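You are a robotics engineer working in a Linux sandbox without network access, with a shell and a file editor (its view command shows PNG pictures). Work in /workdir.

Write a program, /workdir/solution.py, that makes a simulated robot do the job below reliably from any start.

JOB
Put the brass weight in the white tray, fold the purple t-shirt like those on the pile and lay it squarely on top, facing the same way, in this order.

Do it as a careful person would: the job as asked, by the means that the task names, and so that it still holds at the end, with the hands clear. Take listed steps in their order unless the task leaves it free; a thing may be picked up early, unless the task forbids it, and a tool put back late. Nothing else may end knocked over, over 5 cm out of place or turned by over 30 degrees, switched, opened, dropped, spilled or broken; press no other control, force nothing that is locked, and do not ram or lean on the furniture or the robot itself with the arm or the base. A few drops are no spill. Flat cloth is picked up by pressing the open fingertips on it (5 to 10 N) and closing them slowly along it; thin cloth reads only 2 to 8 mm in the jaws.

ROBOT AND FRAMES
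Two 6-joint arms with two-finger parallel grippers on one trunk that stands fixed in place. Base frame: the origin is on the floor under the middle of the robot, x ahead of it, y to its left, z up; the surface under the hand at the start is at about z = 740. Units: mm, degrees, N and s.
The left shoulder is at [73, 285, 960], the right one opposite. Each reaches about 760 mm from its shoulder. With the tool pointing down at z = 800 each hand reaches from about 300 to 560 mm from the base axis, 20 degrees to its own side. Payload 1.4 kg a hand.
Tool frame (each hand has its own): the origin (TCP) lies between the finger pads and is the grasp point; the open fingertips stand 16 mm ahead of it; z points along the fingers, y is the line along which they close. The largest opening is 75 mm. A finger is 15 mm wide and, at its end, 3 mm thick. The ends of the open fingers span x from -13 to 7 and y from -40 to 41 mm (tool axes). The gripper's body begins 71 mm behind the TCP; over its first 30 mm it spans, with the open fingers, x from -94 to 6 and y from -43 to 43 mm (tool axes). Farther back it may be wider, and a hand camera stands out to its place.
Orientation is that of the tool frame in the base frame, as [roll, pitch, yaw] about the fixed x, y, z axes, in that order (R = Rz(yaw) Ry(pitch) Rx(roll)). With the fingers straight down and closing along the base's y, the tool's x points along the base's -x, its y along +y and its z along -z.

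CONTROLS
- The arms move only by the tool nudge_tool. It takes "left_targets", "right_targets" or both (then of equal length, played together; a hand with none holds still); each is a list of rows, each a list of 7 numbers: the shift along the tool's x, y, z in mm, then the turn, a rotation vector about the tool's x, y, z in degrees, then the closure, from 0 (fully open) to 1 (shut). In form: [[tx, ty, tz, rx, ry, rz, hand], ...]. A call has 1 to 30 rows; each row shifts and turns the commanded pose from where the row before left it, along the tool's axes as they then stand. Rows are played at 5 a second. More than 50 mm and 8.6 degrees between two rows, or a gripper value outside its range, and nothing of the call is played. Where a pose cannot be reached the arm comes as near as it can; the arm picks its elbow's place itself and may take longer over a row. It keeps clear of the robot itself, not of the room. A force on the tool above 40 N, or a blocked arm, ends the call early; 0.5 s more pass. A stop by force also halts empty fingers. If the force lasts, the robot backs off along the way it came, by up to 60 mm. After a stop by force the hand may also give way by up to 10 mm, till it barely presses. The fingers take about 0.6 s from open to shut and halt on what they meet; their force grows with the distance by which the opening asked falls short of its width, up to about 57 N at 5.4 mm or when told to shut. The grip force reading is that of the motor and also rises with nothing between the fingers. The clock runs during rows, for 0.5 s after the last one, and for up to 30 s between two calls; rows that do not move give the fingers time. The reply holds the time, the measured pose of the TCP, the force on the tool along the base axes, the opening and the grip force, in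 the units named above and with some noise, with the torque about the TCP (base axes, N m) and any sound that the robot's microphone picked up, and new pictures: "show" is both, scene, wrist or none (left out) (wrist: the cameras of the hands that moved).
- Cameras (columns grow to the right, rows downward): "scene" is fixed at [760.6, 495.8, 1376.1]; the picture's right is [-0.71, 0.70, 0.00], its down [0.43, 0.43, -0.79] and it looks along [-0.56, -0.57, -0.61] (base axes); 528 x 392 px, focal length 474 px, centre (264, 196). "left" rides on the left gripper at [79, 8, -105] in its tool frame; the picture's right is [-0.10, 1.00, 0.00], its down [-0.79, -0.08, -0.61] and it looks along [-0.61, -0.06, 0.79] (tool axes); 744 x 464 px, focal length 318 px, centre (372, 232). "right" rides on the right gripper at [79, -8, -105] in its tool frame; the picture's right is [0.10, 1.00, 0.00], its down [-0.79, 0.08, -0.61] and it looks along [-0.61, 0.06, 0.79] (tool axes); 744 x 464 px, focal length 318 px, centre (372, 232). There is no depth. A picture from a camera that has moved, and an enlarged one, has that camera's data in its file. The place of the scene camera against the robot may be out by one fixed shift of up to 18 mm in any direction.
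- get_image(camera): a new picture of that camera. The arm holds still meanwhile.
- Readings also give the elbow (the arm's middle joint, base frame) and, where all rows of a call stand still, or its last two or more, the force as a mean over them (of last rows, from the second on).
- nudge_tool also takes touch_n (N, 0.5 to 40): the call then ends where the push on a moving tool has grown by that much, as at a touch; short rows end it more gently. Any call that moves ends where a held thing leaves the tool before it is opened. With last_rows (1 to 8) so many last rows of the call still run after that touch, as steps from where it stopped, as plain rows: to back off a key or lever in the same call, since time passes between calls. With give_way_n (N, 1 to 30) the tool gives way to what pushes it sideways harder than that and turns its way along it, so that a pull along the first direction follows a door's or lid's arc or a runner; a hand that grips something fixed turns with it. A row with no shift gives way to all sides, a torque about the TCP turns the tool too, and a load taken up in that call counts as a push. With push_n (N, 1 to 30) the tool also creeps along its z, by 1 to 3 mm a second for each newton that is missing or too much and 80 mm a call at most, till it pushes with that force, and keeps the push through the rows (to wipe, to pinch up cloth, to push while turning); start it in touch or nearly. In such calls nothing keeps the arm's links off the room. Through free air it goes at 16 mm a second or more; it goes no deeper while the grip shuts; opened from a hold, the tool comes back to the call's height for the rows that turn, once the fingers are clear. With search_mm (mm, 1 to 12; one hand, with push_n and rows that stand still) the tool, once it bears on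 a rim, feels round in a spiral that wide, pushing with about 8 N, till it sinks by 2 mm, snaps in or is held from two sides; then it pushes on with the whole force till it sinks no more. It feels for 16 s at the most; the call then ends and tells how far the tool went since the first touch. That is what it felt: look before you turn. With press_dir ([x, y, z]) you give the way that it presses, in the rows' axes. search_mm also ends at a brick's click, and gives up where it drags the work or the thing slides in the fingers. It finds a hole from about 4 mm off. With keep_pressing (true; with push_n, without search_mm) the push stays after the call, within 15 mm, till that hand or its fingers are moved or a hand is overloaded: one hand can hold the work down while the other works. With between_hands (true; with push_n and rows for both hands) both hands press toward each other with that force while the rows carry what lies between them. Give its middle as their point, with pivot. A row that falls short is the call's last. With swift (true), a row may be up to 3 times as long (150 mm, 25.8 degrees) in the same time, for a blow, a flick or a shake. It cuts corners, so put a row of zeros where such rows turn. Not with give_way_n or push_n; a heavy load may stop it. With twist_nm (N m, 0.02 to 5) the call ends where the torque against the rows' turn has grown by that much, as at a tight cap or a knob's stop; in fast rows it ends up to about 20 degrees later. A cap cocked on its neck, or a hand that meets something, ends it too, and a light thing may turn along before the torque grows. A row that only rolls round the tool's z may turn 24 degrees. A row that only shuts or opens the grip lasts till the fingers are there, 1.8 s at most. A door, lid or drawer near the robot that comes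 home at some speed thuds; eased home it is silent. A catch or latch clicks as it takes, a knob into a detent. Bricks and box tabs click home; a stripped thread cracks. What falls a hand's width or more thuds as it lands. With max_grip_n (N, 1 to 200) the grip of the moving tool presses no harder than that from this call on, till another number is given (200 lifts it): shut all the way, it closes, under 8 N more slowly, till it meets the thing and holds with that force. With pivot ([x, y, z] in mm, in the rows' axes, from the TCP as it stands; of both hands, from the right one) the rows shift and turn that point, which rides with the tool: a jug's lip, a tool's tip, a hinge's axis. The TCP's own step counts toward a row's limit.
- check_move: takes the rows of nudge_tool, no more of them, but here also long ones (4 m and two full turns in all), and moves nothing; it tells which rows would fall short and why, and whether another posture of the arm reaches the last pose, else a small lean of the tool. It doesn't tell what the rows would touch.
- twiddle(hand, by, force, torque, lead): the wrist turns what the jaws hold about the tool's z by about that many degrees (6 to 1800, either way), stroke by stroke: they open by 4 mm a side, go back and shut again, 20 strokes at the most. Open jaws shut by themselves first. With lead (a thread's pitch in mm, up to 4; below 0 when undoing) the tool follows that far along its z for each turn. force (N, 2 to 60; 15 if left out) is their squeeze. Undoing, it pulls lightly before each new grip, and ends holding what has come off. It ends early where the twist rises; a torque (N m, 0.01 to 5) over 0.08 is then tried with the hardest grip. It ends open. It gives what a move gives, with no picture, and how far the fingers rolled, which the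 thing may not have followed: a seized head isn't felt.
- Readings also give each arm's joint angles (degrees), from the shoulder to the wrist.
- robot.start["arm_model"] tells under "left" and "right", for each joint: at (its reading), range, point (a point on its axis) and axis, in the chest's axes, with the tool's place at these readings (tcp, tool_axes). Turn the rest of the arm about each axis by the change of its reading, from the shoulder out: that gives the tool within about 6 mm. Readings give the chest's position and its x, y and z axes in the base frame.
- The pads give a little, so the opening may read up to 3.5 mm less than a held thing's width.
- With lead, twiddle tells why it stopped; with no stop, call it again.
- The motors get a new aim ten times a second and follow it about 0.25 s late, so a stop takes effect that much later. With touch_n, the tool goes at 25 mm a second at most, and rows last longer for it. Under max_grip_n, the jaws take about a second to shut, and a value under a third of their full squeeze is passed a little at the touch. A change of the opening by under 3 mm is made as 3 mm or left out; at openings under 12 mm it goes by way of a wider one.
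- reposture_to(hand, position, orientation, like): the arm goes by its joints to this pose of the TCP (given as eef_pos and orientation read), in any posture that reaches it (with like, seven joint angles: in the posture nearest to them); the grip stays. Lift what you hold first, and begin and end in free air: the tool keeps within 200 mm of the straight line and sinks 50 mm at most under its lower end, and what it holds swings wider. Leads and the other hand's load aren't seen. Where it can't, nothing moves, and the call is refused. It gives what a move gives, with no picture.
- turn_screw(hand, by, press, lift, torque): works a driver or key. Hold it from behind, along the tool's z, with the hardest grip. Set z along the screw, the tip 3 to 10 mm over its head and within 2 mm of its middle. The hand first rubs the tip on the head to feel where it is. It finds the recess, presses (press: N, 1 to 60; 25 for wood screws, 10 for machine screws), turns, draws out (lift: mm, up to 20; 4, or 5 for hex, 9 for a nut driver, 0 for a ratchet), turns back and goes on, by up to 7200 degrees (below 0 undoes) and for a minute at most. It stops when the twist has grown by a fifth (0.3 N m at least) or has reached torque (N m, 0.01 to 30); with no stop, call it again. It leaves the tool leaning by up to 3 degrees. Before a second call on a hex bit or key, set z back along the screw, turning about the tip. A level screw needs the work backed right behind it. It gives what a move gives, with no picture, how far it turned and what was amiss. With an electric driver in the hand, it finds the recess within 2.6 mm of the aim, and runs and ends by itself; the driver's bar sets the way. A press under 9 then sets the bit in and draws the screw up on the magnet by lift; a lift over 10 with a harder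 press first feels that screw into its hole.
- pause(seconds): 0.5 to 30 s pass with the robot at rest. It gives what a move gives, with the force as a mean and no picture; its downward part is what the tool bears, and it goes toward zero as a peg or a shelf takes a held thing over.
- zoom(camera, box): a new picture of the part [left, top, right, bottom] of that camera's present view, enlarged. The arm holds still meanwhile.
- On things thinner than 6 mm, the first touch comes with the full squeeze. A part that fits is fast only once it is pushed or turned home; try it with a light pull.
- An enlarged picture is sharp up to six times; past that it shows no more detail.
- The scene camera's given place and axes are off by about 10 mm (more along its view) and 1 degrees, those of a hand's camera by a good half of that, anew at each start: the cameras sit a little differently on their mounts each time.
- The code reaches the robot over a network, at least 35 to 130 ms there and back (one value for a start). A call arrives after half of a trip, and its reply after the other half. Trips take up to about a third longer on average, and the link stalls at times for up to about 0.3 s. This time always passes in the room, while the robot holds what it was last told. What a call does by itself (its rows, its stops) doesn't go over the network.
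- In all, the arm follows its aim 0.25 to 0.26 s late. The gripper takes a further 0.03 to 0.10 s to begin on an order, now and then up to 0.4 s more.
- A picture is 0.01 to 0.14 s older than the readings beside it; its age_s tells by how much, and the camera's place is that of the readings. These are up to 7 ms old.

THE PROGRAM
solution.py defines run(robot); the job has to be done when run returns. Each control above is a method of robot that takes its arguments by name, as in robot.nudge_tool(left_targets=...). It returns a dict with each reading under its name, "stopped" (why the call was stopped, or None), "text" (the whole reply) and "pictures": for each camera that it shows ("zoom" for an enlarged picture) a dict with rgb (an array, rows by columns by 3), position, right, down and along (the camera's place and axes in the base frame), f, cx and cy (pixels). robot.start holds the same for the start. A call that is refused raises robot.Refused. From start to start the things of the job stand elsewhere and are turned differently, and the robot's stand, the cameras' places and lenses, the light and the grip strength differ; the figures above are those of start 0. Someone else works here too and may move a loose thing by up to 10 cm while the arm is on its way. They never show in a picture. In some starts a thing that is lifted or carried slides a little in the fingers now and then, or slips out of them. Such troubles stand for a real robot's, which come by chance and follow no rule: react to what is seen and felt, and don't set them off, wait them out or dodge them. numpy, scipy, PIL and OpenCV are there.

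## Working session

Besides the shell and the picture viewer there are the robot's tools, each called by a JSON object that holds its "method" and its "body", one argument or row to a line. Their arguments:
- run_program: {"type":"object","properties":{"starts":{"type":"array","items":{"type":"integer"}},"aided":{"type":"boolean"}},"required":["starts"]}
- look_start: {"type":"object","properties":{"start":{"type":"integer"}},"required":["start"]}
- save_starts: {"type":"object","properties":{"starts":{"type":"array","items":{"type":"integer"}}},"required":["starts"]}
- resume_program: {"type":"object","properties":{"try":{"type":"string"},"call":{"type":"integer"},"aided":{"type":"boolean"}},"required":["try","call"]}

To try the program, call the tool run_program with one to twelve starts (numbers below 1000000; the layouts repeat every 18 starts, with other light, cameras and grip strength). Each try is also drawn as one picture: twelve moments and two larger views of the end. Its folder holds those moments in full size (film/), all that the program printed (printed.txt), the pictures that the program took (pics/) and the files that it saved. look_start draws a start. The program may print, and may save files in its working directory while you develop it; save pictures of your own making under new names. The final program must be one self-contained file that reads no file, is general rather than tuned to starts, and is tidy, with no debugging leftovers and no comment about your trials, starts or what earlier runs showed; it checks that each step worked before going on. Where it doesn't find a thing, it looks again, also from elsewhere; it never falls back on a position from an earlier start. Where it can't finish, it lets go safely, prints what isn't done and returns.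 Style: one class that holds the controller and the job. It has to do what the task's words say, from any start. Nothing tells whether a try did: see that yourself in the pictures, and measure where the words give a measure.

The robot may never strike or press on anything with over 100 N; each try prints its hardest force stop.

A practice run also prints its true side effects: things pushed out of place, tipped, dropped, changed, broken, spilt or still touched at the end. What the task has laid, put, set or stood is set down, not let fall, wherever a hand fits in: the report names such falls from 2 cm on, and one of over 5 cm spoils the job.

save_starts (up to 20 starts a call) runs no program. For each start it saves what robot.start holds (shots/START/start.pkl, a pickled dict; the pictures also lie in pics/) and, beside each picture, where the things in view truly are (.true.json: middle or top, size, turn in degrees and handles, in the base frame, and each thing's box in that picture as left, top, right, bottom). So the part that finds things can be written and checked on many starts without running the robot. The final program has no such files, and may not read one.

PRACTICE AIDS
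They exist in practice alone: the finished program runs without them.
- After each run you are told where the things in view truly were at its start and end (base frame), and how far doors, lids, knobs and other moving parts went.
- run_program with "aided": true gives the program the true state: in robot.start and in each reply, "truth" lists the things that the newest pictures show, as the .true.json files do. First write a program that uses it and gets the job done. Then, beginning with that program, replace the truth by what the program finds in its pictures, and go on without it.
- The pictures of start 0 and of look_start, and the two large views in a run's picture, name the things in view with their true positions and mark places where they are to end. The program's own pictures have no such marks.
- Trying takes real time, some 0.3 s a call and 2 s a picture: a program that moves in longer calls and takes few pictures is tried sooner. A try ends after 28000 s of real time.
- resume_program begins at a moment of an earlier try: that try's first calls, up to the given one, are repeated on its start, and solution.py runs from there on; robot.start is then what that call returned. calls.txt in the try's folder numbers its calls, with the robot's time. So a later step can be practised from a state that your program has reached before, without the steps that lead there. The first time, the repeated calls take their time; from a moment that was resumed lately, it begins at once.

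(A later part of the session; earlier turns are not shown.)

View /workdir/dev/t.png

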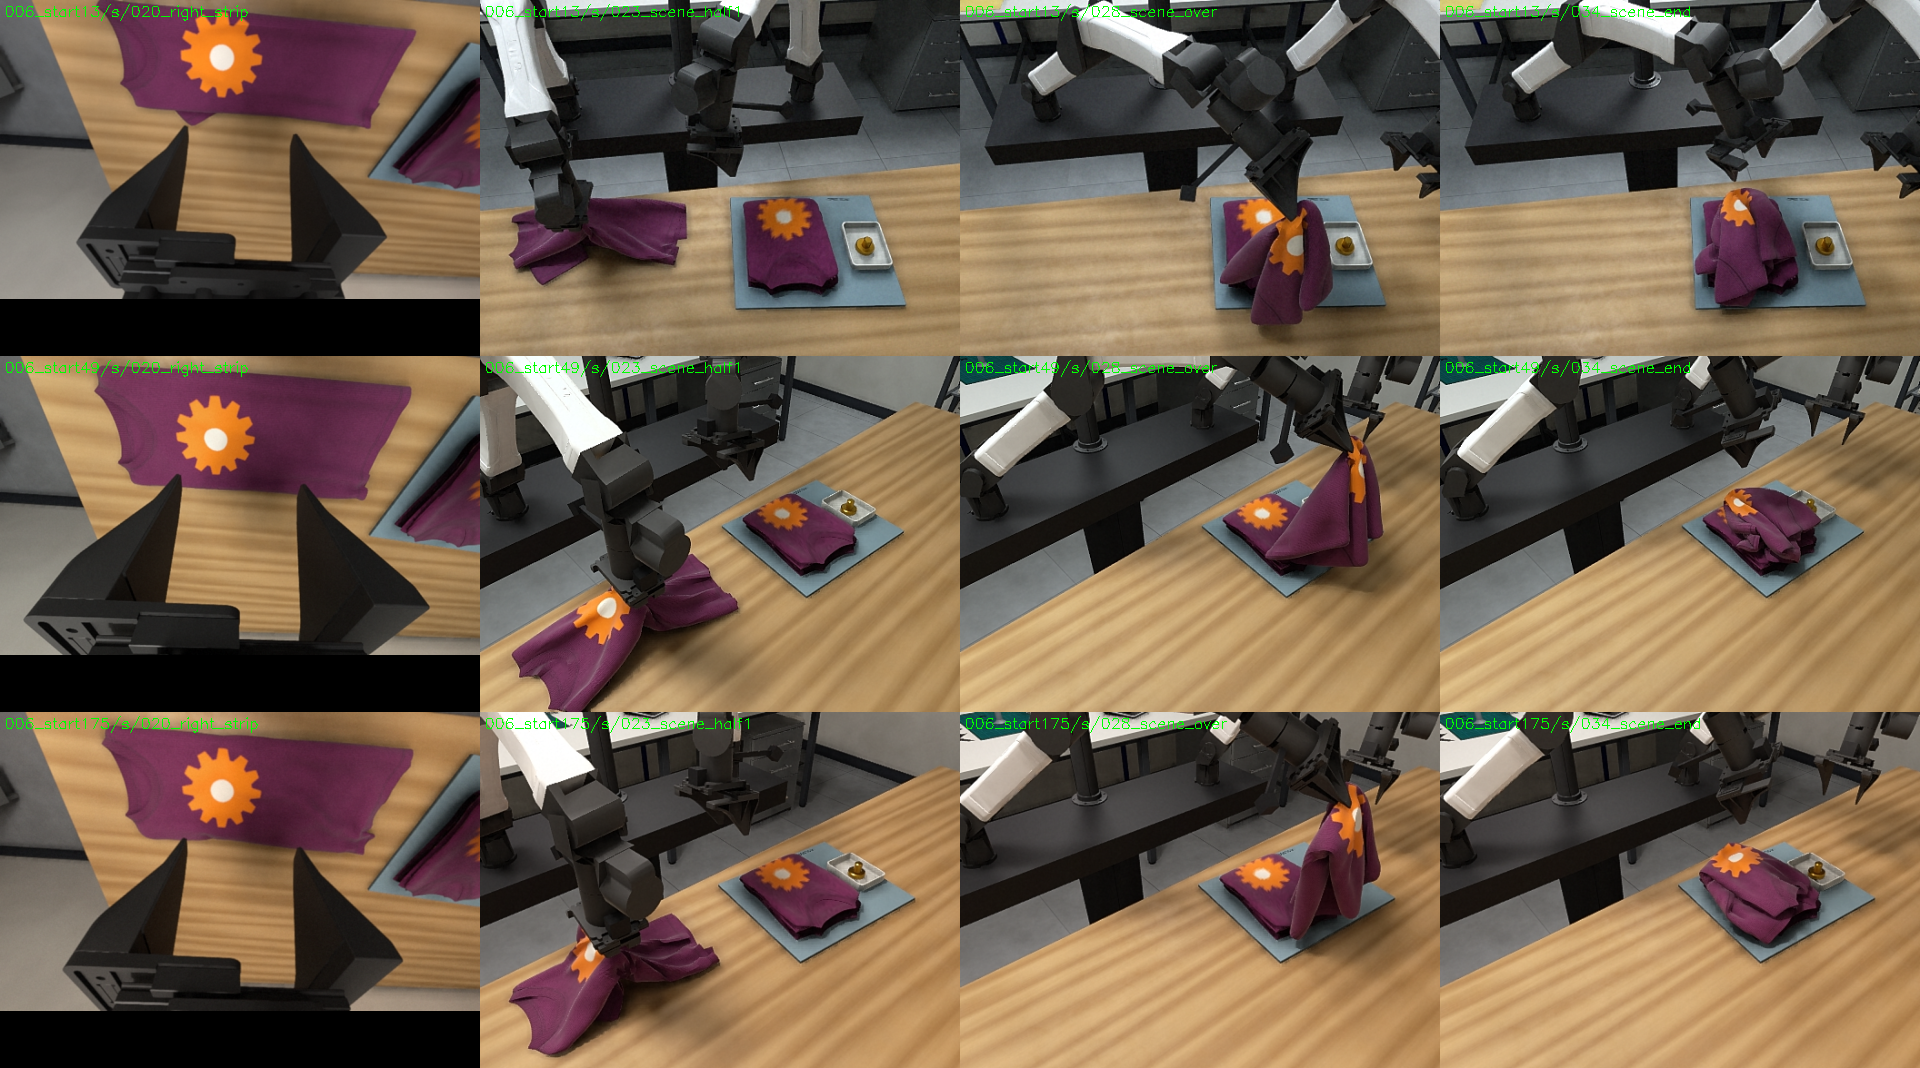

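```bash
cd /workdir; ls; ls dev runs | head -80; cat dev/lib.py
```

```text
dev
pics
runs
shots
solution.py
start0
dev:
__pycache__
exp.py
lib.py
m_left.png
m_right.png
m_scene.png
mont.py
probe_an.py
t.png
tile.py

runs:
002_start0
003_start103
003_start13
003_start31
003_start49
003_start67
003_start85
004_start107
004_start125
004_start143
004_start161
004_start17
004_start179
004_start197
004_start215
004_start35
004_start53
004_start71
004_start89
005_start0
005_start1
005_start2
006_start13
006_start139
006_start175
006_start31
006_start49
006_start85
import numpy as np, os, time, pickle, cv2
from scipy.spatial.transform import Rotation as Rot
H=('left','right')
DOWN=np.diag([-1.,1.,-1.])
def rv(v): return Rot.from_rotvec(np.asarray(v,float),degrees=True).as_matrix()
def logr(R): return Rot.from_matrix(R).as_rotvec(degrees=True)
def rz(a): return rv([0,0,a])
def eul(o): return Rot.from_euler('xyz',o,degrees=True).as_matrix()
def unit(v): v=np.asarray(v,float); return v/np.linalg.norm(v)
def startno(): return int(os.getcwd().split('start')[-1].split('_')[0])
def axrot(a,t):
    K=np.array([[0,-a[2],a[1]],[a[2],0,-a[0]],[-a[1],a[0],0]])
    return np.eye(3)+np.sin(t)*K+(1-np.cos(t))*K@K
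J=[0,1,3,4,5,6]
class Kin:
    def __init__(s,m,chest=(0,0,960)):
        s.at=np.array(m['at'])[J]; s.rng=np.array(m['range'])[J]
        s.pt=np.array(m['point'])[J]+chest; s.ax=np.array([unit(a) for a in np.array(m['axis'])[J]])
        s.tcp=np.array(m['tcp'])+chest; s.R=Rot.from_matrix(np.array(m['tool_axes']).T).as_matrix()
    def fk(s,q,full=False):
        R=np.eye(3); t=np.zeros(3); P=[];A=[]
        for a,p,d in zip(s.ax,s.pt,np.radians(q-s.at)):
            P.append(R@p+t);A.append(R@a)
            Q=axrot(a,d); t=t+R@(p-Q@p); R=R@Q
        if full: return R@s.tcp+t,R@s.R,np.array(P),np.array(A)
        return R@s.tcp+t,R@s.R
    def ik(s,p,R,q=None,n=40):
        q=s.at.copy() if q is None else np.array(q,float)
        for i in range(n):
            p0,R0,P,A=s.fk(q,True)
            e=np.r_[p-p0,200*np.radians(logr(R@R0.T))]
            if np.linalg.norm(e)<0.2: break
            Jm=np.vstack([np.cross(A,p0-P).T,200*A.T])
            d=np.degrees(np.linalg.solve(Jm.T@Jm+30*np.eye(6),Jm.T@e))
            d*=min(1,20/np.abs(d).max())
            q=np.clip(q+d,s.rng[:,0],s.rng[:,1])
        return q,np.linalg.norm(e)
class Bot:
    def __init__(s,robot):
        s.r=robot; s.last=robot.start
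        am=robot.start.get('arm_model') or pickle.load(open('/workdir/shots/0/start.pkl','rb'))['arm_model']
        s.kin={h:Kin(am[h]) for h in H}
        s.cmd={h:s.pose(h) for h in H}
        s.grip={h:(1.0 if s.last[h+'_gripper_width']<15 else max(0,1-s.last[h+'_gripper_width']/75)) for h in H}
        s.log=[]; s.t0=time.time(); s.n=0
    def pose(s,h): return np.array(s.last[h+'_eef_pos'],float),eul(s.last[h+'_orientation'])
    def q(s,h): return np.array(s.last[h+'_joint angles'])[J]
    def say(s,tag,hs=H):
        r=s.last
        for h in hs:
            p,R=s.pose(h)
            print(f"{tag:10s} {h[0]} t={r['time']:.1f}/{time.time()-s.t0:.0f} p={p} dp={np.round(p-s.cmd[h][0],1)} dR={np.round(logr(R@s.cmd[h][1].T),1)} F={r.get(h+'_mean force',r[h+'_contact_force'])} w={r[h+'_gripper_width']} g={r[h+'_grip_force']} {r['stopped'] or ''}")
        extra={k:v for k,v in r.items() if not k.startswith(('left_','right_','chest')) and k not in('text','time','pictures','truth','stopped','arm_model') and 'joints allow' not in k}
        if extra: print('      ',extra)
    def play(s,paths,tag='',**kw):
        """paths: hand -> list of (p,R,g) absolute"""
        n=len(next(iter(paths.values())))
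        for a in range(0,n,30):
            args={}
            for h,path in paths.items():
                p0,R0=s.cmd[h]; rows=[]
                for p,R,g in path[a:a+30]:
                    g=s.grip[h] if g is None else g
                    rows.append([*map(float,R0.T@(p-p0)),*map(float,logr(R0.T@R)),float(g)]); p0,R0=np.array(p,float),R; s.grip[h]=g
                s.cmd[h]=(p0,R0); args[h+'_targets']=rows
            s.last=s.r.nudge_tool(**args,**kw)
            if s.last['stopped'] or 'out of reach' in s.last['text']:
                s.say(tag,list(paths)); raise RuntimeError('stopped')
        s.say(tag,list(paths))
        return s.last
    def move(s,goals,speed=200,turn=40,hold=0,tag='move',**kw):
        """goals: hand -> (p,R,g) or list of them"""
        goals={h:(g if isinstance(g,list) else [g]) for h,g in goals.items()}
        paths={h:[] for h in goals}; cur={h:s.cmd[h] for h in goals}
        for i in range(len(next(iter(goals.values())))):
            n=1; seg={}
            for h in goals:
                p,R,g=(list(goals[h][i])+[None,None])[:3]
                p=cur[h][0] if p is None else np.array(p,float); R=cur[h][1] if R is None else R
                w=logr(cur[h][1].T@R); seg[h]=(p,R,g,w)
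                n=max(n,np.linalg.norm(p-cur[h][0])/(speed/5),np.linalg.norm(w)/(turn/5))
            n=int(np.ceil(n))
            for h,(p,R,g,w) in seg.items():
                for k in range(1,n+1): paths[h].append((cur[h][0]+(p-cur[h][0])*k/n,cur[h][1]@rv(w*k/n),g))
                cur[h]=(p,R)
        for h in paths: paths[h]+=[paths[h][-1]]*hold
        return s.play(paths,tag,**kw)
    def sync(s,h): s.cmd[h]=s.pose(h)
    def snap(s,cam,tag='',box=None):
        r=s.r.get_image(camera=cam) if box is None else s.r.zoom(camera=cam,box=[int(b) for b in box])
        pic=next(iter(r['pictures'].values()))
        s.n+=1
        rec=dict(cam=cam,tag=tag,pic=pic,truth=r.get('truth'),state={k:v for k,v in s.last.items() if k.startswith(('left_','right_','time'))},cmd=dict(s.cmd))
        os.makedirs('s',exist_ok=True)
        pickle.dump(rec,open(f's/{s.n:03d}_{cam}_{tag}.pkl','wb'))
        cv2.imwrite(f's/{s.n:03d}_{cam}_{tag}.png',pic['rgb'][:,:,::-1])
        s.truth=r.get('truth')
        return pic
    def shirt(s,truth=None):
        for o in truth or s.truth or []:
            if o['name']=='purple t-shirt': return o
def project(pic,P):
    d=np.asarray(P,float)-pic['position']; z=d@pic['along']
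    return np.stack([pic['cx']+pic['f']*(d@pic['right'])/z,pic['cy']+pic['f']*(d@pic['down'])/z],-1)
def topview(pic,x0,x1,y0,y1,z=742,res=1.0):
    """rows: x from x1 (top) to x0; cols: y from y1 (left) to y0"""
    X,Y=np.meshgrid(np.arange(x1,x0,-res),np.arange(y1,y0,-res),indexing='ij')
    P=np.stack([X,Y,X*0+z],-1); uv=project(pic,P).astype(np.float32)
    uv[(P-pic['position'])@pic['along']<10]=-10
    return cv2.remap(pic['rgb'],uv[...,0]-.5,uv[...,1]-.5,cv2.INTER_LINEAR)

BASE={'left':np.array([60,300,960.]),'right':np.array([60,-300,960.])}
HULL=np.array([[80,0,-105,22],[0,0,12,10]]+[[x,y,z,0] for x in(-94,10) for y in(-50,50) for z in(-70,-100)],float)
def aik(h,p,R):
    """vectorised; returns q2..q6 and the margin to the limits (deg)"""
    x,z=R[...,0],R[...,2]
    W=p-166.3*z-44*x-BASE[h]
    az=np.arctan2(W[...,1],W[...,0]); c,s_=np.cos(az),np.sin(az)
    zr=z[...,0]*c+z[...,1]*s_; zn=-z[...,0]*s_+z[...,1]*c
    pit=np.arctan2(-z[...,2],zr)
    r=np.hypot(W[...,0],W[...,1])-20-74*np.cos(pit); hh=W[...,2]+74*np.sin(pit)
    d=np.hypot(r,hh); a,b=264,252.24
    el=np.degrees(np.arccos(np.clip((d*d-a*a-b*b)/(2*a*b),-1,1)))
    q2=np.degrees(np.arctan2(r,hh)-np.arccos(np.clip((d*d+a*a-b*b)/(2*a*d),-1,1)))
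    q3=el+13.76; q4=np.degrees(pit)-(q2+q3-90); q5=np.degrees(np.arcsin(np.clip(zn,-1,1)))
    x0=np.stack([-np.sin(pit)*c,-np.sin(pit)*s_,-np.cos(pit)],-1)
    q6=np.degrees(np.arctan2((np.cross(x0,x)*z).sum(-1),(x0*x).sum(-1)))
    pts=p[...,None,:]+np.einsum('...ij,kj->...ki',R,HULL[:,:3])
    clear=(np.maximum(pts[...,0]-152,pts[...,2]-880)-HULL[:,3]).min(-1)
    m=np.min([clear,(514-d),175-q3,88-abs(q4),88-abs(q5),118-abs(q6),118-q2,q2+88],axis=0)
    return np.stack([np.degrees(az),q2,q3,q4,q5,q6],-1),m
TIP=12.
def tool(yaw,a=0,b=0):
    """a: fingers lean along the yaw direction, b: to its left"""
    e=np.stack(np.broadcast_arrays(yaw,b,-np.asarray(a)),-1).astype(float)
    return Rot.from_euler('ZXY',e.reshape(-1,3),degrees=True).as_matrix().reshape(e.shape[:-1]+(3,3))@DOWN
def lean(h,tip,yaw,ar=(-30,50),br=(-50,50),a0=0,b0=0,wb=1,need=8,dz=(0,)):
    A,B=np.meshgrid(np.arange(ar[0],ar[1]+.1,2.5),np.arange(br[0],br[1]+.1,2.5)); A=A.ravel();B=B.ravel()
    R=tool(yaw,A,B); m=np.min([aik(h,tip+[0,0,k]-TIP*R[...,2],R)[1] for k in dz],0)
    i=np.argmin((A-a0)**2+wb*(B-b0)**2+1000*np.maximum(need-m,0))
    return tip-TIP*R[i][:,2],R[i],(A[i],B[i],round(m[i],1))
def thing(T,name): return [o for o in T if o['name']==name and 'centre' in o]
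def tolog():
    import sys; sys.stdout=open('log.txt','w',buffering=1); np.set_printoptions(precision=1,suppress=True,linewidth=200,legacy='1.25')

def guard(f):
    def run(robot):
        import traceback,sys
        tolog()
        try: f(robot)
        except Exception: print('EXC',traceback.format_exc()[-600:])
    return run
```

```bash
cd /workdir; cat dev/exp.py; echo -------; cat solution.py; echo ------; cat dev/tile.py
```

```text
from lib import *
A=np.array; Z=A([0,0,1.])
class Exp(Bot):
    def centre(s,h,p,R,g=None,tag='above'):
        """go there; returns the command offset that cancels the sag"""
        s.move({h:(p,R,g)},tag=tag)
        e=p-s.pose(h)[0]; e[2]=0
        return e
    def weight(s,T):
        w=A(thing(T,'brass weight')[0]['centre']); t=A(thing(T,'white tray')[0]['centre']); h='left'
        az=lambda p:np.degrees(np.arctan2(p[1]-300,p[0]-60))
        p,R,(a,_,m)=lean(h,A([w[0],w[1],760]),az(w),(0,30),(0,0))
        s.move({h:[(p+120*Z,R,.3),(p+45*Z,R,.3)],'right':[([330,-420,930],DOWN),(None,)]})
        s.snap(h,'weight'); w=A(thing(s.truth,'brass weight')[0]['centre'])
        p,R,(a,_,m)=lean(h,A([w[0],w[1],760]),az(w),(0,30),(0,0))
        s.move({h:[(p+45*Z,R),(p-8*Z,R)]},speed=100)
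        s.move({h:(None,None,1)},max_grip_n=30,hold=1)
        p2,R2,_=lean(h,A([t[0],t[1],772]),az(t),(a,a),(0,0))
        s.move({h:[(p+110*Z,R),(p2+100*Z,R2),(p2+30*Z,R2)]}); s.snap(h,'tray')
        s.move({h:(p2-6*Z,R2)},speed=60); s.move({h:(None,None,.5)},max_grip_n=200)
        s.move({h:(p2+120*Z,R2)})
    def pinch(s,h,xy,yaw,op,z=740,depth=14,ar=(-30,30),step=6):
        p,R,info=lean(h,A([xy[0],xy[1],z+4]),yaw,ar,(0,0),dz=(-depth,20)); g=1-op/75; print('pinch',h,xy,yaw,info)
        s.move({h:[lean(h,A([xy[0],xy[1],z+80]),yaw,a0=info[0])[:2]+(g,),(p+20*Z,R,g)]},tag='above'); s.snap(h,'above')
        e=p-s.pose(h)[0]; e[2]=0; p=p+e
        ws=list(np.arange(op-step,11.9,-step))+[0,0,0]
        s.play({h:[(p+k*Z,R,g) for k in (8,-4,-depth,-depth)]+[(p-(depth+.3*(i%2))*Z,R,1-w/75) for i,w in enumerate(ws,1)]},'close')
        s.snap(h,'pinched')
        return p+TIP*R[:,2]
    def line(s,pts,**kw):
        """pts: (centre, yaw, length)"""
        G={'left':[],'right':[]}
        for c,yaw,D in pts:
            d=rz(yaw)[:,0]*D/2
            for h,sg in (('left',-1),('right',1)):
                p,R,info=lean(h,A(c)+sg*d,yaw); G[h].append((p,R))
                if info[2]<3: print('tight',h,c,info)
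        return s.move(G,**kw)
    def look(s,tag,cams=('scene',)):
        sh=None
        for c in cams:
            s.snap(c,tag); sh=s.shirt() or sh
        print(tag,sh and {k:(np.array(v).astype(int).tolist() if k!='lies_open' else v) for k,v in sh.items() if k!='name'})
        return sh
-------
import sys; sys.path.insert(0,'/workdir/dev')
from exp import *
@guard
def run(robot):
    b=Exp(robot); v=startno()//18; T=robot.start['truth']
    hr=[140,160,180][v%3]; extra=[30,70][v//3%2]; bulge=[0,25][v//6%2]; op2=[40,70][v%2]
    print('variant',hr,extra,bulge,op2)
    sh=b.shirt(T); xh=sh['corners'][0][0]; yc=sh['centre'][1]; u=90
    b.weight(T)
    b.move({'left':([280,0,880],rz(-20)@DOWN)})
    pl=b.pinch('left',[xh+16,yc+u],-10,30)
    hold=A([220,-30,830.]); yaw=np.degrees(np.arctan2(yc+u-hold[1],xh+415-hold[0]))
    b.move({'left':[lean('left',pl+30*Z,-10)[:2],lean('left',hold,yaw)[:2]],'right':[(None,),([420,-330,900],DOWN)]},speed=150)
    sh=b.look('drag',('scene','right'))
    n=A(sh['neck']); r=A(sh['own_corners'][2])-n
    sy=np.degrees(np.arctan2(r[1],r[0])-np.arctan2(-252,-88)); ps=n+rz(sy)@[-20,u,0]
    pr=b.pinch('right',ps,sy,30)
    D=400; d=pr-hold; yaw=np.degrees(np.arctan2(d[1],d[0])); c=(pr+hold)/2
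    xr=xh-45; ys=yc+15; x1=xr+hr+extra
    b.line([([c[0]-10,c[1]-10,840],yaw-5,D-5),([(c[0]+xr+220)/2,(c[1]+ys)/2,980],(yaw-90)/2,D),([xr+220,ys,1110],-90,D)],tag='top',hold=2)
    b.look('top',('scene','left','right'))
    b.line([([xr+110,ys,(1110+740+hr)/2+10],-90,D),([xr,ys,740+hr],-90,D)],speed=150,tag='rev')
    b.look('rev',('scene','left','right'))
    b.line([([xr+(x1-xr)*t+bulge*4*t*(1-t)*.7,ys,752+(hr-12)*(1-t)+bulge*4*t*(1-t)*.7],-90,D) for t in (.25,.5,.75,1)],speed=150,tag='laid')
    b.look('laid',('scene','left','right'))
    b.move({h:(None,None,.6) for h in H},tag='open')
    b.move({'left':[(b.cmd['left'][0]+[-10,20,60],),([xh+40,yc+320,940],tool(-90,10,10),0)],'right':[(b.cmd['right'][0]+[0,-10,60],),([xh+50,ys-20,980],tool(0,0),0)]})
    sh=b.look('strip',('scene','left','right'))
    hm=A(sh['own_corners'][:2]).mean(0); n=A(sh['neck']); d=unit((n-hm)*[1,1,0]); yaw=np.degrees(np.arctan2(d[1],d[0]))
    pm=b.pinch('right',hm+d*222,yaw+90,op2)
    pile=max(thing(T,'folded purple t-shirt'),key=lambda o:o['centre'][2]); py=pile['yaw']+90; d=rz(py)[:,0]; pc=A(pile['centre']);pc[2]=790
    b.move({'right':lean('right',pm+100*Z,yaw+90)[:2]},speed=150); b.look('half1',('scene','left'))
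    b.move({'right':lean('right',pm+300*Z,yaw+90)[:2]},speed=150); b.look('half2',('scene','left','right'))
    b.move({'left':[([pc[0]-30,pc[1]+300,900],tool(-75,20,0))]})
    f=lambda t,z,**k:lean('right',pc+d*t+z*Z,py+90,(-30,50),(-70,30),**k)[:2]
    b.move({'right':[lean('right',(pm+pc)/2*[1,1,0]+[50,0,1040],45)[:2],f(115,250)]},hold=2); b.look('over',('scene','left'))
    b.move({'right':f(10,130)},speed=150); b.look('mid',('scene','left'))
    b.move({'right':f(-110,20,b0=-30)},speed=150); b.look('down',('scene','left'))
    b.move({'right':(None,None,.6)},tag='open')
    p,R=b.cmd['right']; b.move({'right':[(p-50*R[:,2],R),lean('right',pc-d*60+170*Z,30)[:2]+(0,)]})
    b.look('end',('scene','left','right'))
------
import sys,cv2,numpy as np,os
def tile(files,out,w=640,cols=3):
    ims=[]
    for f in files:
        im=cv2.imread(f) if isinstance(f,str) else f
        im=cv2.resize(im,(w,int(round(w*im.shape[0]/im.shape[1]))),interpolation=cv2.INTER_AREA if im.shape[1]>w else cv2.INTER_CUBIC)
        if isinstance(f,str): cv2.putText(im,'/'.join(f.split('/')[-3:]).replace('pics/','').replace('runs/','').replace('.png',''),(4,16),0,0.5,(0,255,0),1)
        ims.append(im)
    rows=[]
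    for r in range(0,len(ims),cols):
        R=ims[r:r+cols]; h=max(i.shape[0] for i in R)
        R=[np.pad(i,((0,h-i.shape[0]),(0,0),(0,0))) for i in R]+[np.zeros((h,w,3),np.uint8)]*(cols-len(R))
        rows.append(np.hstack(R))
    cv2.imwrite(out,np.vstack(rows))
if __name__=='__main__':
    tile(sys.argv[3:],'/workdir/dev/t.png',int(sys.argv[1]),int(sys.argv[2]))
```

View /workdir/start0/pics/000_scene.png

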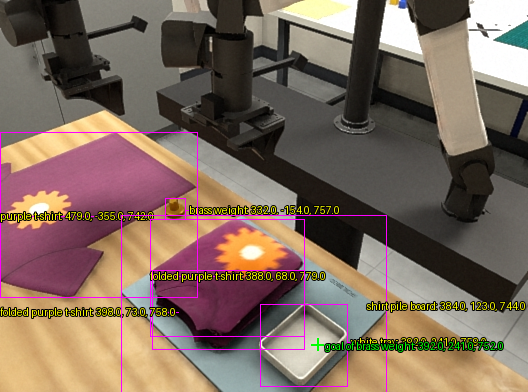

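```bash
cd /workdir; ls runs/006_start49 runs/006_start49/s; cat runs/006_start49/log.txt | cut -c1-420 | tail -70
```

```text
runs/006_start49:
calls.txt
film
film.png
log.txt
pics
printed.txt
s
solution.py

runs/006_start49/s:
001_left_weight.pkl
001_left_weight.png
002_left_tray.pkl
002_left_tray.png
003_left_above.pkl
003_left_above.png
004_left_pinched.pkl
004_left_pinched.png
005_scene_drag.pkl
005_scene_drag.png
006_right_drag.pkl
006_right_drag.png
007_right_above.pkl
007_right_above.png
008_right_pinched.pkl
008_right_pinched.png
009_scene_top.pkl
009_scene_top.png
010_left_top.pkl
010_left_top.png
011_right_top.pkl
011_right_top.png
012_scene_rev.pkl
012_scene_rev.png
013_left_rev.pkl
013_left_rev.png
014_right_rev.pkl
014_right_rev.png
015_scene_laid.pkl
015_scene_laid.png
016_left_laid.pkl
016_left_laid.png
017_right_laid.pkl
017_right_laid.png
018_scene_strip.pkl
018_scene_strip.png
019_left_strip.pkl
019_left_strip.png
020_right_strip.pkl
020_right_strip.png
021_right_above.pkl
021_right_above.png
022_right_pinched.pkl
022_right_pinched.png
023_scene_half1.pkl
023_scene_half1.png
024_left_half1.pkl
024_left_half1.png
025_scene_half2.pkl
025_scene_half2.png
026_left_half2.pkl
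026_left_half2.png
027_right_half2.pkl
027_right_half2.png
028_scene_over.pkl
028_scene_over.png
029_left_over.pkl
029_left_over.png
030_scene_mid.pkl
030_scene_mid.png
031_left_mid.pkl
031_left_mid.png
032_scene_down.pkl
032_scene_down.png
033_left_down.pkl
033_left_down.png
034_scene_end.pkl
034_scene_end.png
035_left_end.pkl
035_left_end.png
036_right_end.pkl
036_right_end.png
variant 180 30 0 40
move       l t=2.4/2 p=[326.8 -24.8 824.4] dp=[ 2.8 -1.8  7.4] dR=[-0.6 -0.7  0.6] F=[1.9, -2.1, 1.2] w=53.0 g=0.1 
move       r t=2.4/2 p=[ 327.  -419.5  930.6] dp=[-3.   0.5  0.6] dR=[-0.5  0.5 -0.4] F=[-2.1, 1.5, -0.5] w=74.9 g=0.0 
move       l t=3.9/4 p=[327.1 -25.7 771.6] dp=[ 3.1 -2.7  7.6] dR=[-0.6 -0.6  0.5] F=[-1.8, 1.1, 1.3] w=53.0 g=0.1 
move       l t=6.3/7 p=[325.3 -26.5 770.1] dp=[ 1.3 -3.5  6.1] dR=[-0.9  0.   0.2] F=[1.96, -2.73, 2.37] w=17.2 g=27.4 
move       l t=9.8/11 p=[473.4 349.5 816. ] dp=[4.4 1.5 2. ] dR=[ 0.2 -0.8 -0.4] F=[-1.1, 0.2, -0.3] w=17.2 g=27.5 
move       l t=11.1/13 p=[472.4 349.  782.6] dp=[3.4 1.  4.6] dR=[ 0.2 -0.8 -0.4] F=[-3.7, -1.1, 2.5] w=17.2 g=27.1 
move       l t=12.1/15 p=[472.5 348.5 782.7] dp=[3.5 0.5 4.7] dR=[ 0.2 -0.8 -0.3] F=[0.9, 0.26, 1.12] w=37.4 g=0.1 
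move       l t=13.5/16 p=[466.2 348.4 894.4] dp=[-2.8  0.4 -9.6] dR=[-0.   1.2 -0.2] F=[-3.1, -1.0, -2.0] w=37.4 g=0.1 
move       l t=16.1/18 p=[278.8   1.4 881.3] dp=[-1.2  1.4  1.3] dR=[-0.3 -0.1 -0.3] F=[-4.5, 5.2, -0.6] w=37.4 g=0.1 
pinch left [314.0, -165.0] -10 (12.5, 0.0, 8.0)
above      l t=18.3/20 p=[ 311.3 -164.1  780. ] dp=[-0.1  0.4  4.3] dR=[-0.4 -0.2 -0.1] F=[-5.1, 10.6, -0.3] w=30.4 g=0.1 
close      l t=26.2/68 p=[ 314.7 -172.9  764.6] dp=[ 3.1 -7.9 22.9] dR=[-2.  -1.  -0.3] F=[-2.7, 5.4, 5.4] w=3.5 g=16.6 
move       l t=28.5/92 p=[220.8 -31.1 838.1] dp=[ 0.8 -1.1 -3.9] dR=[0.  0.1 0.5] F=[3.0, -6.2, -1.4] w=3.5 g=16.5 
move       r t=28.5/92 p=[ 419.1 -333.1  901.8] dp=[-0.9 -3.1  1.8] dR=[-0.5 -0.6 -0. ] F=[-1.2, -0.8, 0.5] w=74.9 g=0.0 
drag {'centre': [394, -150, 747], 'corners': [[192, 3, 792], [427, -427, 743], [589, -256, 742], [537, 68, 756]], 'top_z': 832, 'own_corners': [[192, 3, 792], [246, -194, 644], [439, -423, 743], [545, 61, 753]], 'lies_open': 0.87, 'neck': [585, -199, 742]}
pinch right [ 587.1 -106.8  742. ] -13.846208411826511 (22.5, 0.0, 15.7)
above      r t=31.3/126 p=[ 581.5 -107.   777.8] dp=[-1.2 -1.3  2.7] dR=[-0.4  0.2  0.4] F=[-4.3, -1.7, 0.3] w=30.0 g=0.1 
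close      r t=39.5/213 p=[ 590.4 -102.4  761.4] dp=[ 6.6  2.1 20.3] dR=[ 0.4 -1.6  0.3] F=[-2.6, -1.2, 3.5] w=3.1 g=15.8 
top        l t=44.1/253 p=[ 462.1  -37.4 1113.2] dp=[-4.2 -2.  -5.6] dR=[ 0.3  1.  -0.3] F=[-3.6, 2.62, -4.37] w=3.1 g=14.7 
top        r t=44.1/253 p=[ 469.2 -436.3 1114.9] dp=[ 1.7  2.1 -5.7] dR=[0.1 1.4 0.8] F=[0.79, 0.32, -1.09] w=3.1 g=15.4 
top {'centre': [475, -251, 977], 'corners': [[466, -20, 1096], [476, -460, 1071], [486, -468, 962], [488, -16, 1056]], 'top_z': 1105, 'own_corners': [[488, -16, 1056], [467, -26, 841], [459, -372, 762], [496, -361, 949]], 'lies_open': 0.14, 'neck': [483, -449, 1015]}
rev        l t=47.1/275 p=[255.6 -42.4 937.4] dp=[ 2.6 -2.4  5.4] dR=[-1.5 -0.9 -0.2] F=[-0.8, 4.7, -0.2] w=3.1 g=14.0 
rev        r t=47.1/275 p=[ 255.2 -437.1  934.9] dp=[2.2 2.9 2.9] dR=[ 0.9  0.1 -0.1] F=[3.8, -1.3, 1.1] w=3.1 g=15.6 
rev {'centre': [283, -246, 819], 'corners': [[249, -18, 890], [247, -449, 889], [428, -366, 744], [359, -24, 742]], 'top_z': 933, 'own_corners': [[274, -9, 883], [347, -24, 742], [428, -366, 744], [283, -353, 773]], 'lies_open': 0.36, 'neck': [267, -443, 838]}
laid       l t=50.5/305 p=[459.7 -44.4 771.6] dp=[-2.3 -6.   7.7] dR=[-0.6 -0.5 -0.4] F=[-7.7, 5.6, 0.8] w=3.1 g=14.1 
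laid       r t=50.5/305 p=[ 461.4 -438.5  770.4] dp=[-1.6  1.5  6.4] dR=[ 0.7 -0.4  0.4] F=[-7.0, 3.8, 0.6] w=3.1 g=15.5 
laid {'centre': [386, -249, 748], 'corners': [[289, -23, 745], [303, -446, 747], [460, -446, 745], [472, -18, 744]], 'top_z': 769, 'own_corners': [[437, -16, 742], [360, -22, 741], [450, -365, 741], [326, -354, 748]], 'lies_open': 0.51, 'neck': [386, -447, 742]}
open       l t=52.3/322 p=[461.1 -43.5 771.7] dp=[-0.9 -5.1  7.8] dR=[-0.7 -0.4 -0.3] F=[-6.01, 4.71, 1.11] w=30.0 g=0.1 
open       r t=52.3/322 p=[ 461.6 -438.5  770.9] dp=[-1.4  1.5  6.9] dR=[ 0.8 -0.5  0.5] F=[-1.13, 0.56, -0.1] w=30.4 g=0.0 
move       l t=55.7/331 p=[341.3  63.5 938. ] dp=[ 3.3 -1.5 -2. ] dR=[-0.3  0.1 -0.3] F=[2.9, -1.7, 0.2] w=74.9 g=0.1 
move       r t=55.7/331 p=[ 347.6 -259.2  976.3] dp=[-0.4  0.8 -3.7] dR=[ 0.   1.1 -0.4] F=[-1.1, 0.4, -2.3] w=74.5 g=0.0 
strip {'centre': [385, -248, 747], 'corners': [[289, -23, 745], [303, -445, 748], [473, -437, 750], [474, -20, 742]], 'top_z': 763, 'own_corners': [[439, -16, 742], [360, -22, 742], [450, -363, 741], [326, -353, 748]], 'lies_open': 0.53, 'neck': [386, -446, 742]}
pinch right [ 392.5 -240.9  742. ] -1.8108558749105867 (0.0, 0.0, 49.2)
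above      r t=57.8/335 p=[ 396.7 -242.3  782.8] dp=[ 4.2 -1.4  6.8] dR=[ 0.1 -0.6  0.3] F=[-0.3, -1.1, 2.0] w=39.4 g=0.0 
close      r t=61.9/364 p=[ 391.4 -243.   756.9] dp=[ 3.1 -3.5 15.2] dR=[-0.6 -0.6  0.4] F=[0.8, -0.7, 6.2] w=2.7 g=54.4 
move       r t=63.3/377 p=[ 384.2 -243.9  851.8] dp=[-4.1 -4.4 -4.2] dR=[-0.8  1.   0. ] F=[-0.9, -0.3, -3.0] w=2.7 g=53.9 
half1 {'centre': [387, -251, 764], 'corners': [[312, -430, 764], [472, -400, 748], [497, -74, 747], [317, -42, 743]], 'top_z': 848, 'own_corners': [[465, -60, 742], [365, -41, 742], [451, -349, 741], [329, -345, 751]], 'lies_open': 0.4, 'neck': [380, -412, 742]}
move       r t=65.5/394 p=[ 387.  -243.3 1052.5] dp=[ 1.9 -3.4 -3.1] dR=[-0.6  1.   0.3] F=[1.7, -0.5, 0.6] w=2.7 g=54.2 
half2 {'centre': [403, -246, 907], 'corners': [[340, -315, 832], [459, -318, 860], [494, -199, 840], [352, -174, 782]], 'top_z': 1052, 'own_corners': [[480, -225, 812], [348, -182, 774], [402, -221, 770], [441, -258, 831]], 'lies_open': 0.14, 'neck': [413, -243, 841]}
move       l t=68.6/412 p=[414.  477.8 899.9] dp=[-1.   0.8 -0.1] dR=[ 0.4 -0.1  0.1] F=[-4.8, -3.6, -1.2] w=74.9 g=0.0 
move       r t=72.8/439 p=[ 551.6  153.7 1047.7] dp=[-1.  -5.4  2. ] dR=[-0.2  1.2 -1. ] F=[-1.18, -1.29, -0.65] w=2.7 g=54.0 
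over {'centre': [565, 166, 904], 'corners': [[487, 192, 825], [492, 67, 787], [656, 156, 828], [607, 252, 860]], 'top_z': 1047, 'own_corners': [[511, 207, 804], [492, 67, 787], [543, 96, 789], [568, 219, 831]], 'lies_open': 0.15, 'neck': [560, 184, 841]}
move       r t=74.8/457 p=[453.6 169.  941.2] dp=[ 2.6 -1.  11.7] dR=[ 0.5 -1.4 -0. ] F=[1.3, 1.8, 0.5] w=2.7 g=54.5 
mid {'centre': [507, 176, 829], 'corners': [[439, 225, 835], [486, 70, 792], [612, 130, 772], [555, 266, 787]], 'top_z': 942, 'own_corners': [[503, 208, 791], [486, 70, 792], [543, 97, 791], [530, 233, 790]], 'lies_open': 0.17, 'neck': [534, 197, 791]}
move       r t=76.7/477 p=[331.1 185.4 828.9] dp=[1.7 0.4 8.7] dR=[ 0.6 -0.1  0.3] F=[1.8, 2.7, 0.4] w=2.7 g=54.0 
down {'centre': [463, 177, 813], 'corners': [[346, 207, 814], [460, 74, 791], [549, 93, 831], [542, 263, 815]], 'top_z': 849, 'own_corners': [[503, 208, 791], [460, 74, 791], [541, 95, 791], [529, 233, 791]], 'lies_open': 0.22, 'neck': [523, 192, 801]}
open       r t=77.9/489 p=[329.9 185.7 828.8] dp=[0.5 0.7 8.6] dR=[ 0.5 -0.   0.5] F=[-2.05, -7.42, 0.03] w=29.6 g=0.1 
move       r t=80.7/501 p=[378.2 175.5 963.4] dp=[-2.8 -1.2 -6.4] dR=[-1.3  0.3  0.6] F=[5.7, 7.5, 2.2] w=74.9 g=0.0 
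end {'centre': [466, 177, 812], 'corners': [[344, 202, 805], [460, 74, 790], [556, 91, 831], [545, 265, 808]], 'top_z': 849, 'own_corners': [[503, 208, 791], [460, 74, 790], [541, 95, 791], [529, 233, 790]], 'lies_open': 0.23, 'neck': [524, 192, 797]}
```

```bash
cd /workdir; R=runs/006_start49/s; python dev/tile.py 520 3 $R/009* $R/012* $R/015* $R/018* $R/019* $R/020* $R/023* $R/025* $R/034*
```

```text
Traceback (most recent call last):
  File "/workdir/dev/tile.py", line 16, in <module>
    tile(sys.argv[3:],'/workdir/dev/t.png',int(sys.argv[1]),int(sys.argv[2]))
    ~~~~^^^^^^^^^^^^^^^^^^^^^^^^^^^^^^^^^^^^^^^^^^^^^^^^^^^^^^^^^^^^^^^^^^^^^
  File "/workdir/dev/tile.py", line 6, in tile
    im=cv2.resize(im,(w,int(round(w*im.shape[0]/im.shape[1]))),interpolation=cv2.INTER_AREA if im.shape[1]>w else cv2.INTER_CUBIC)
                                    ^^^^^^^^
AttributeError: 'NoneType' object has no attribute 'shape'
```

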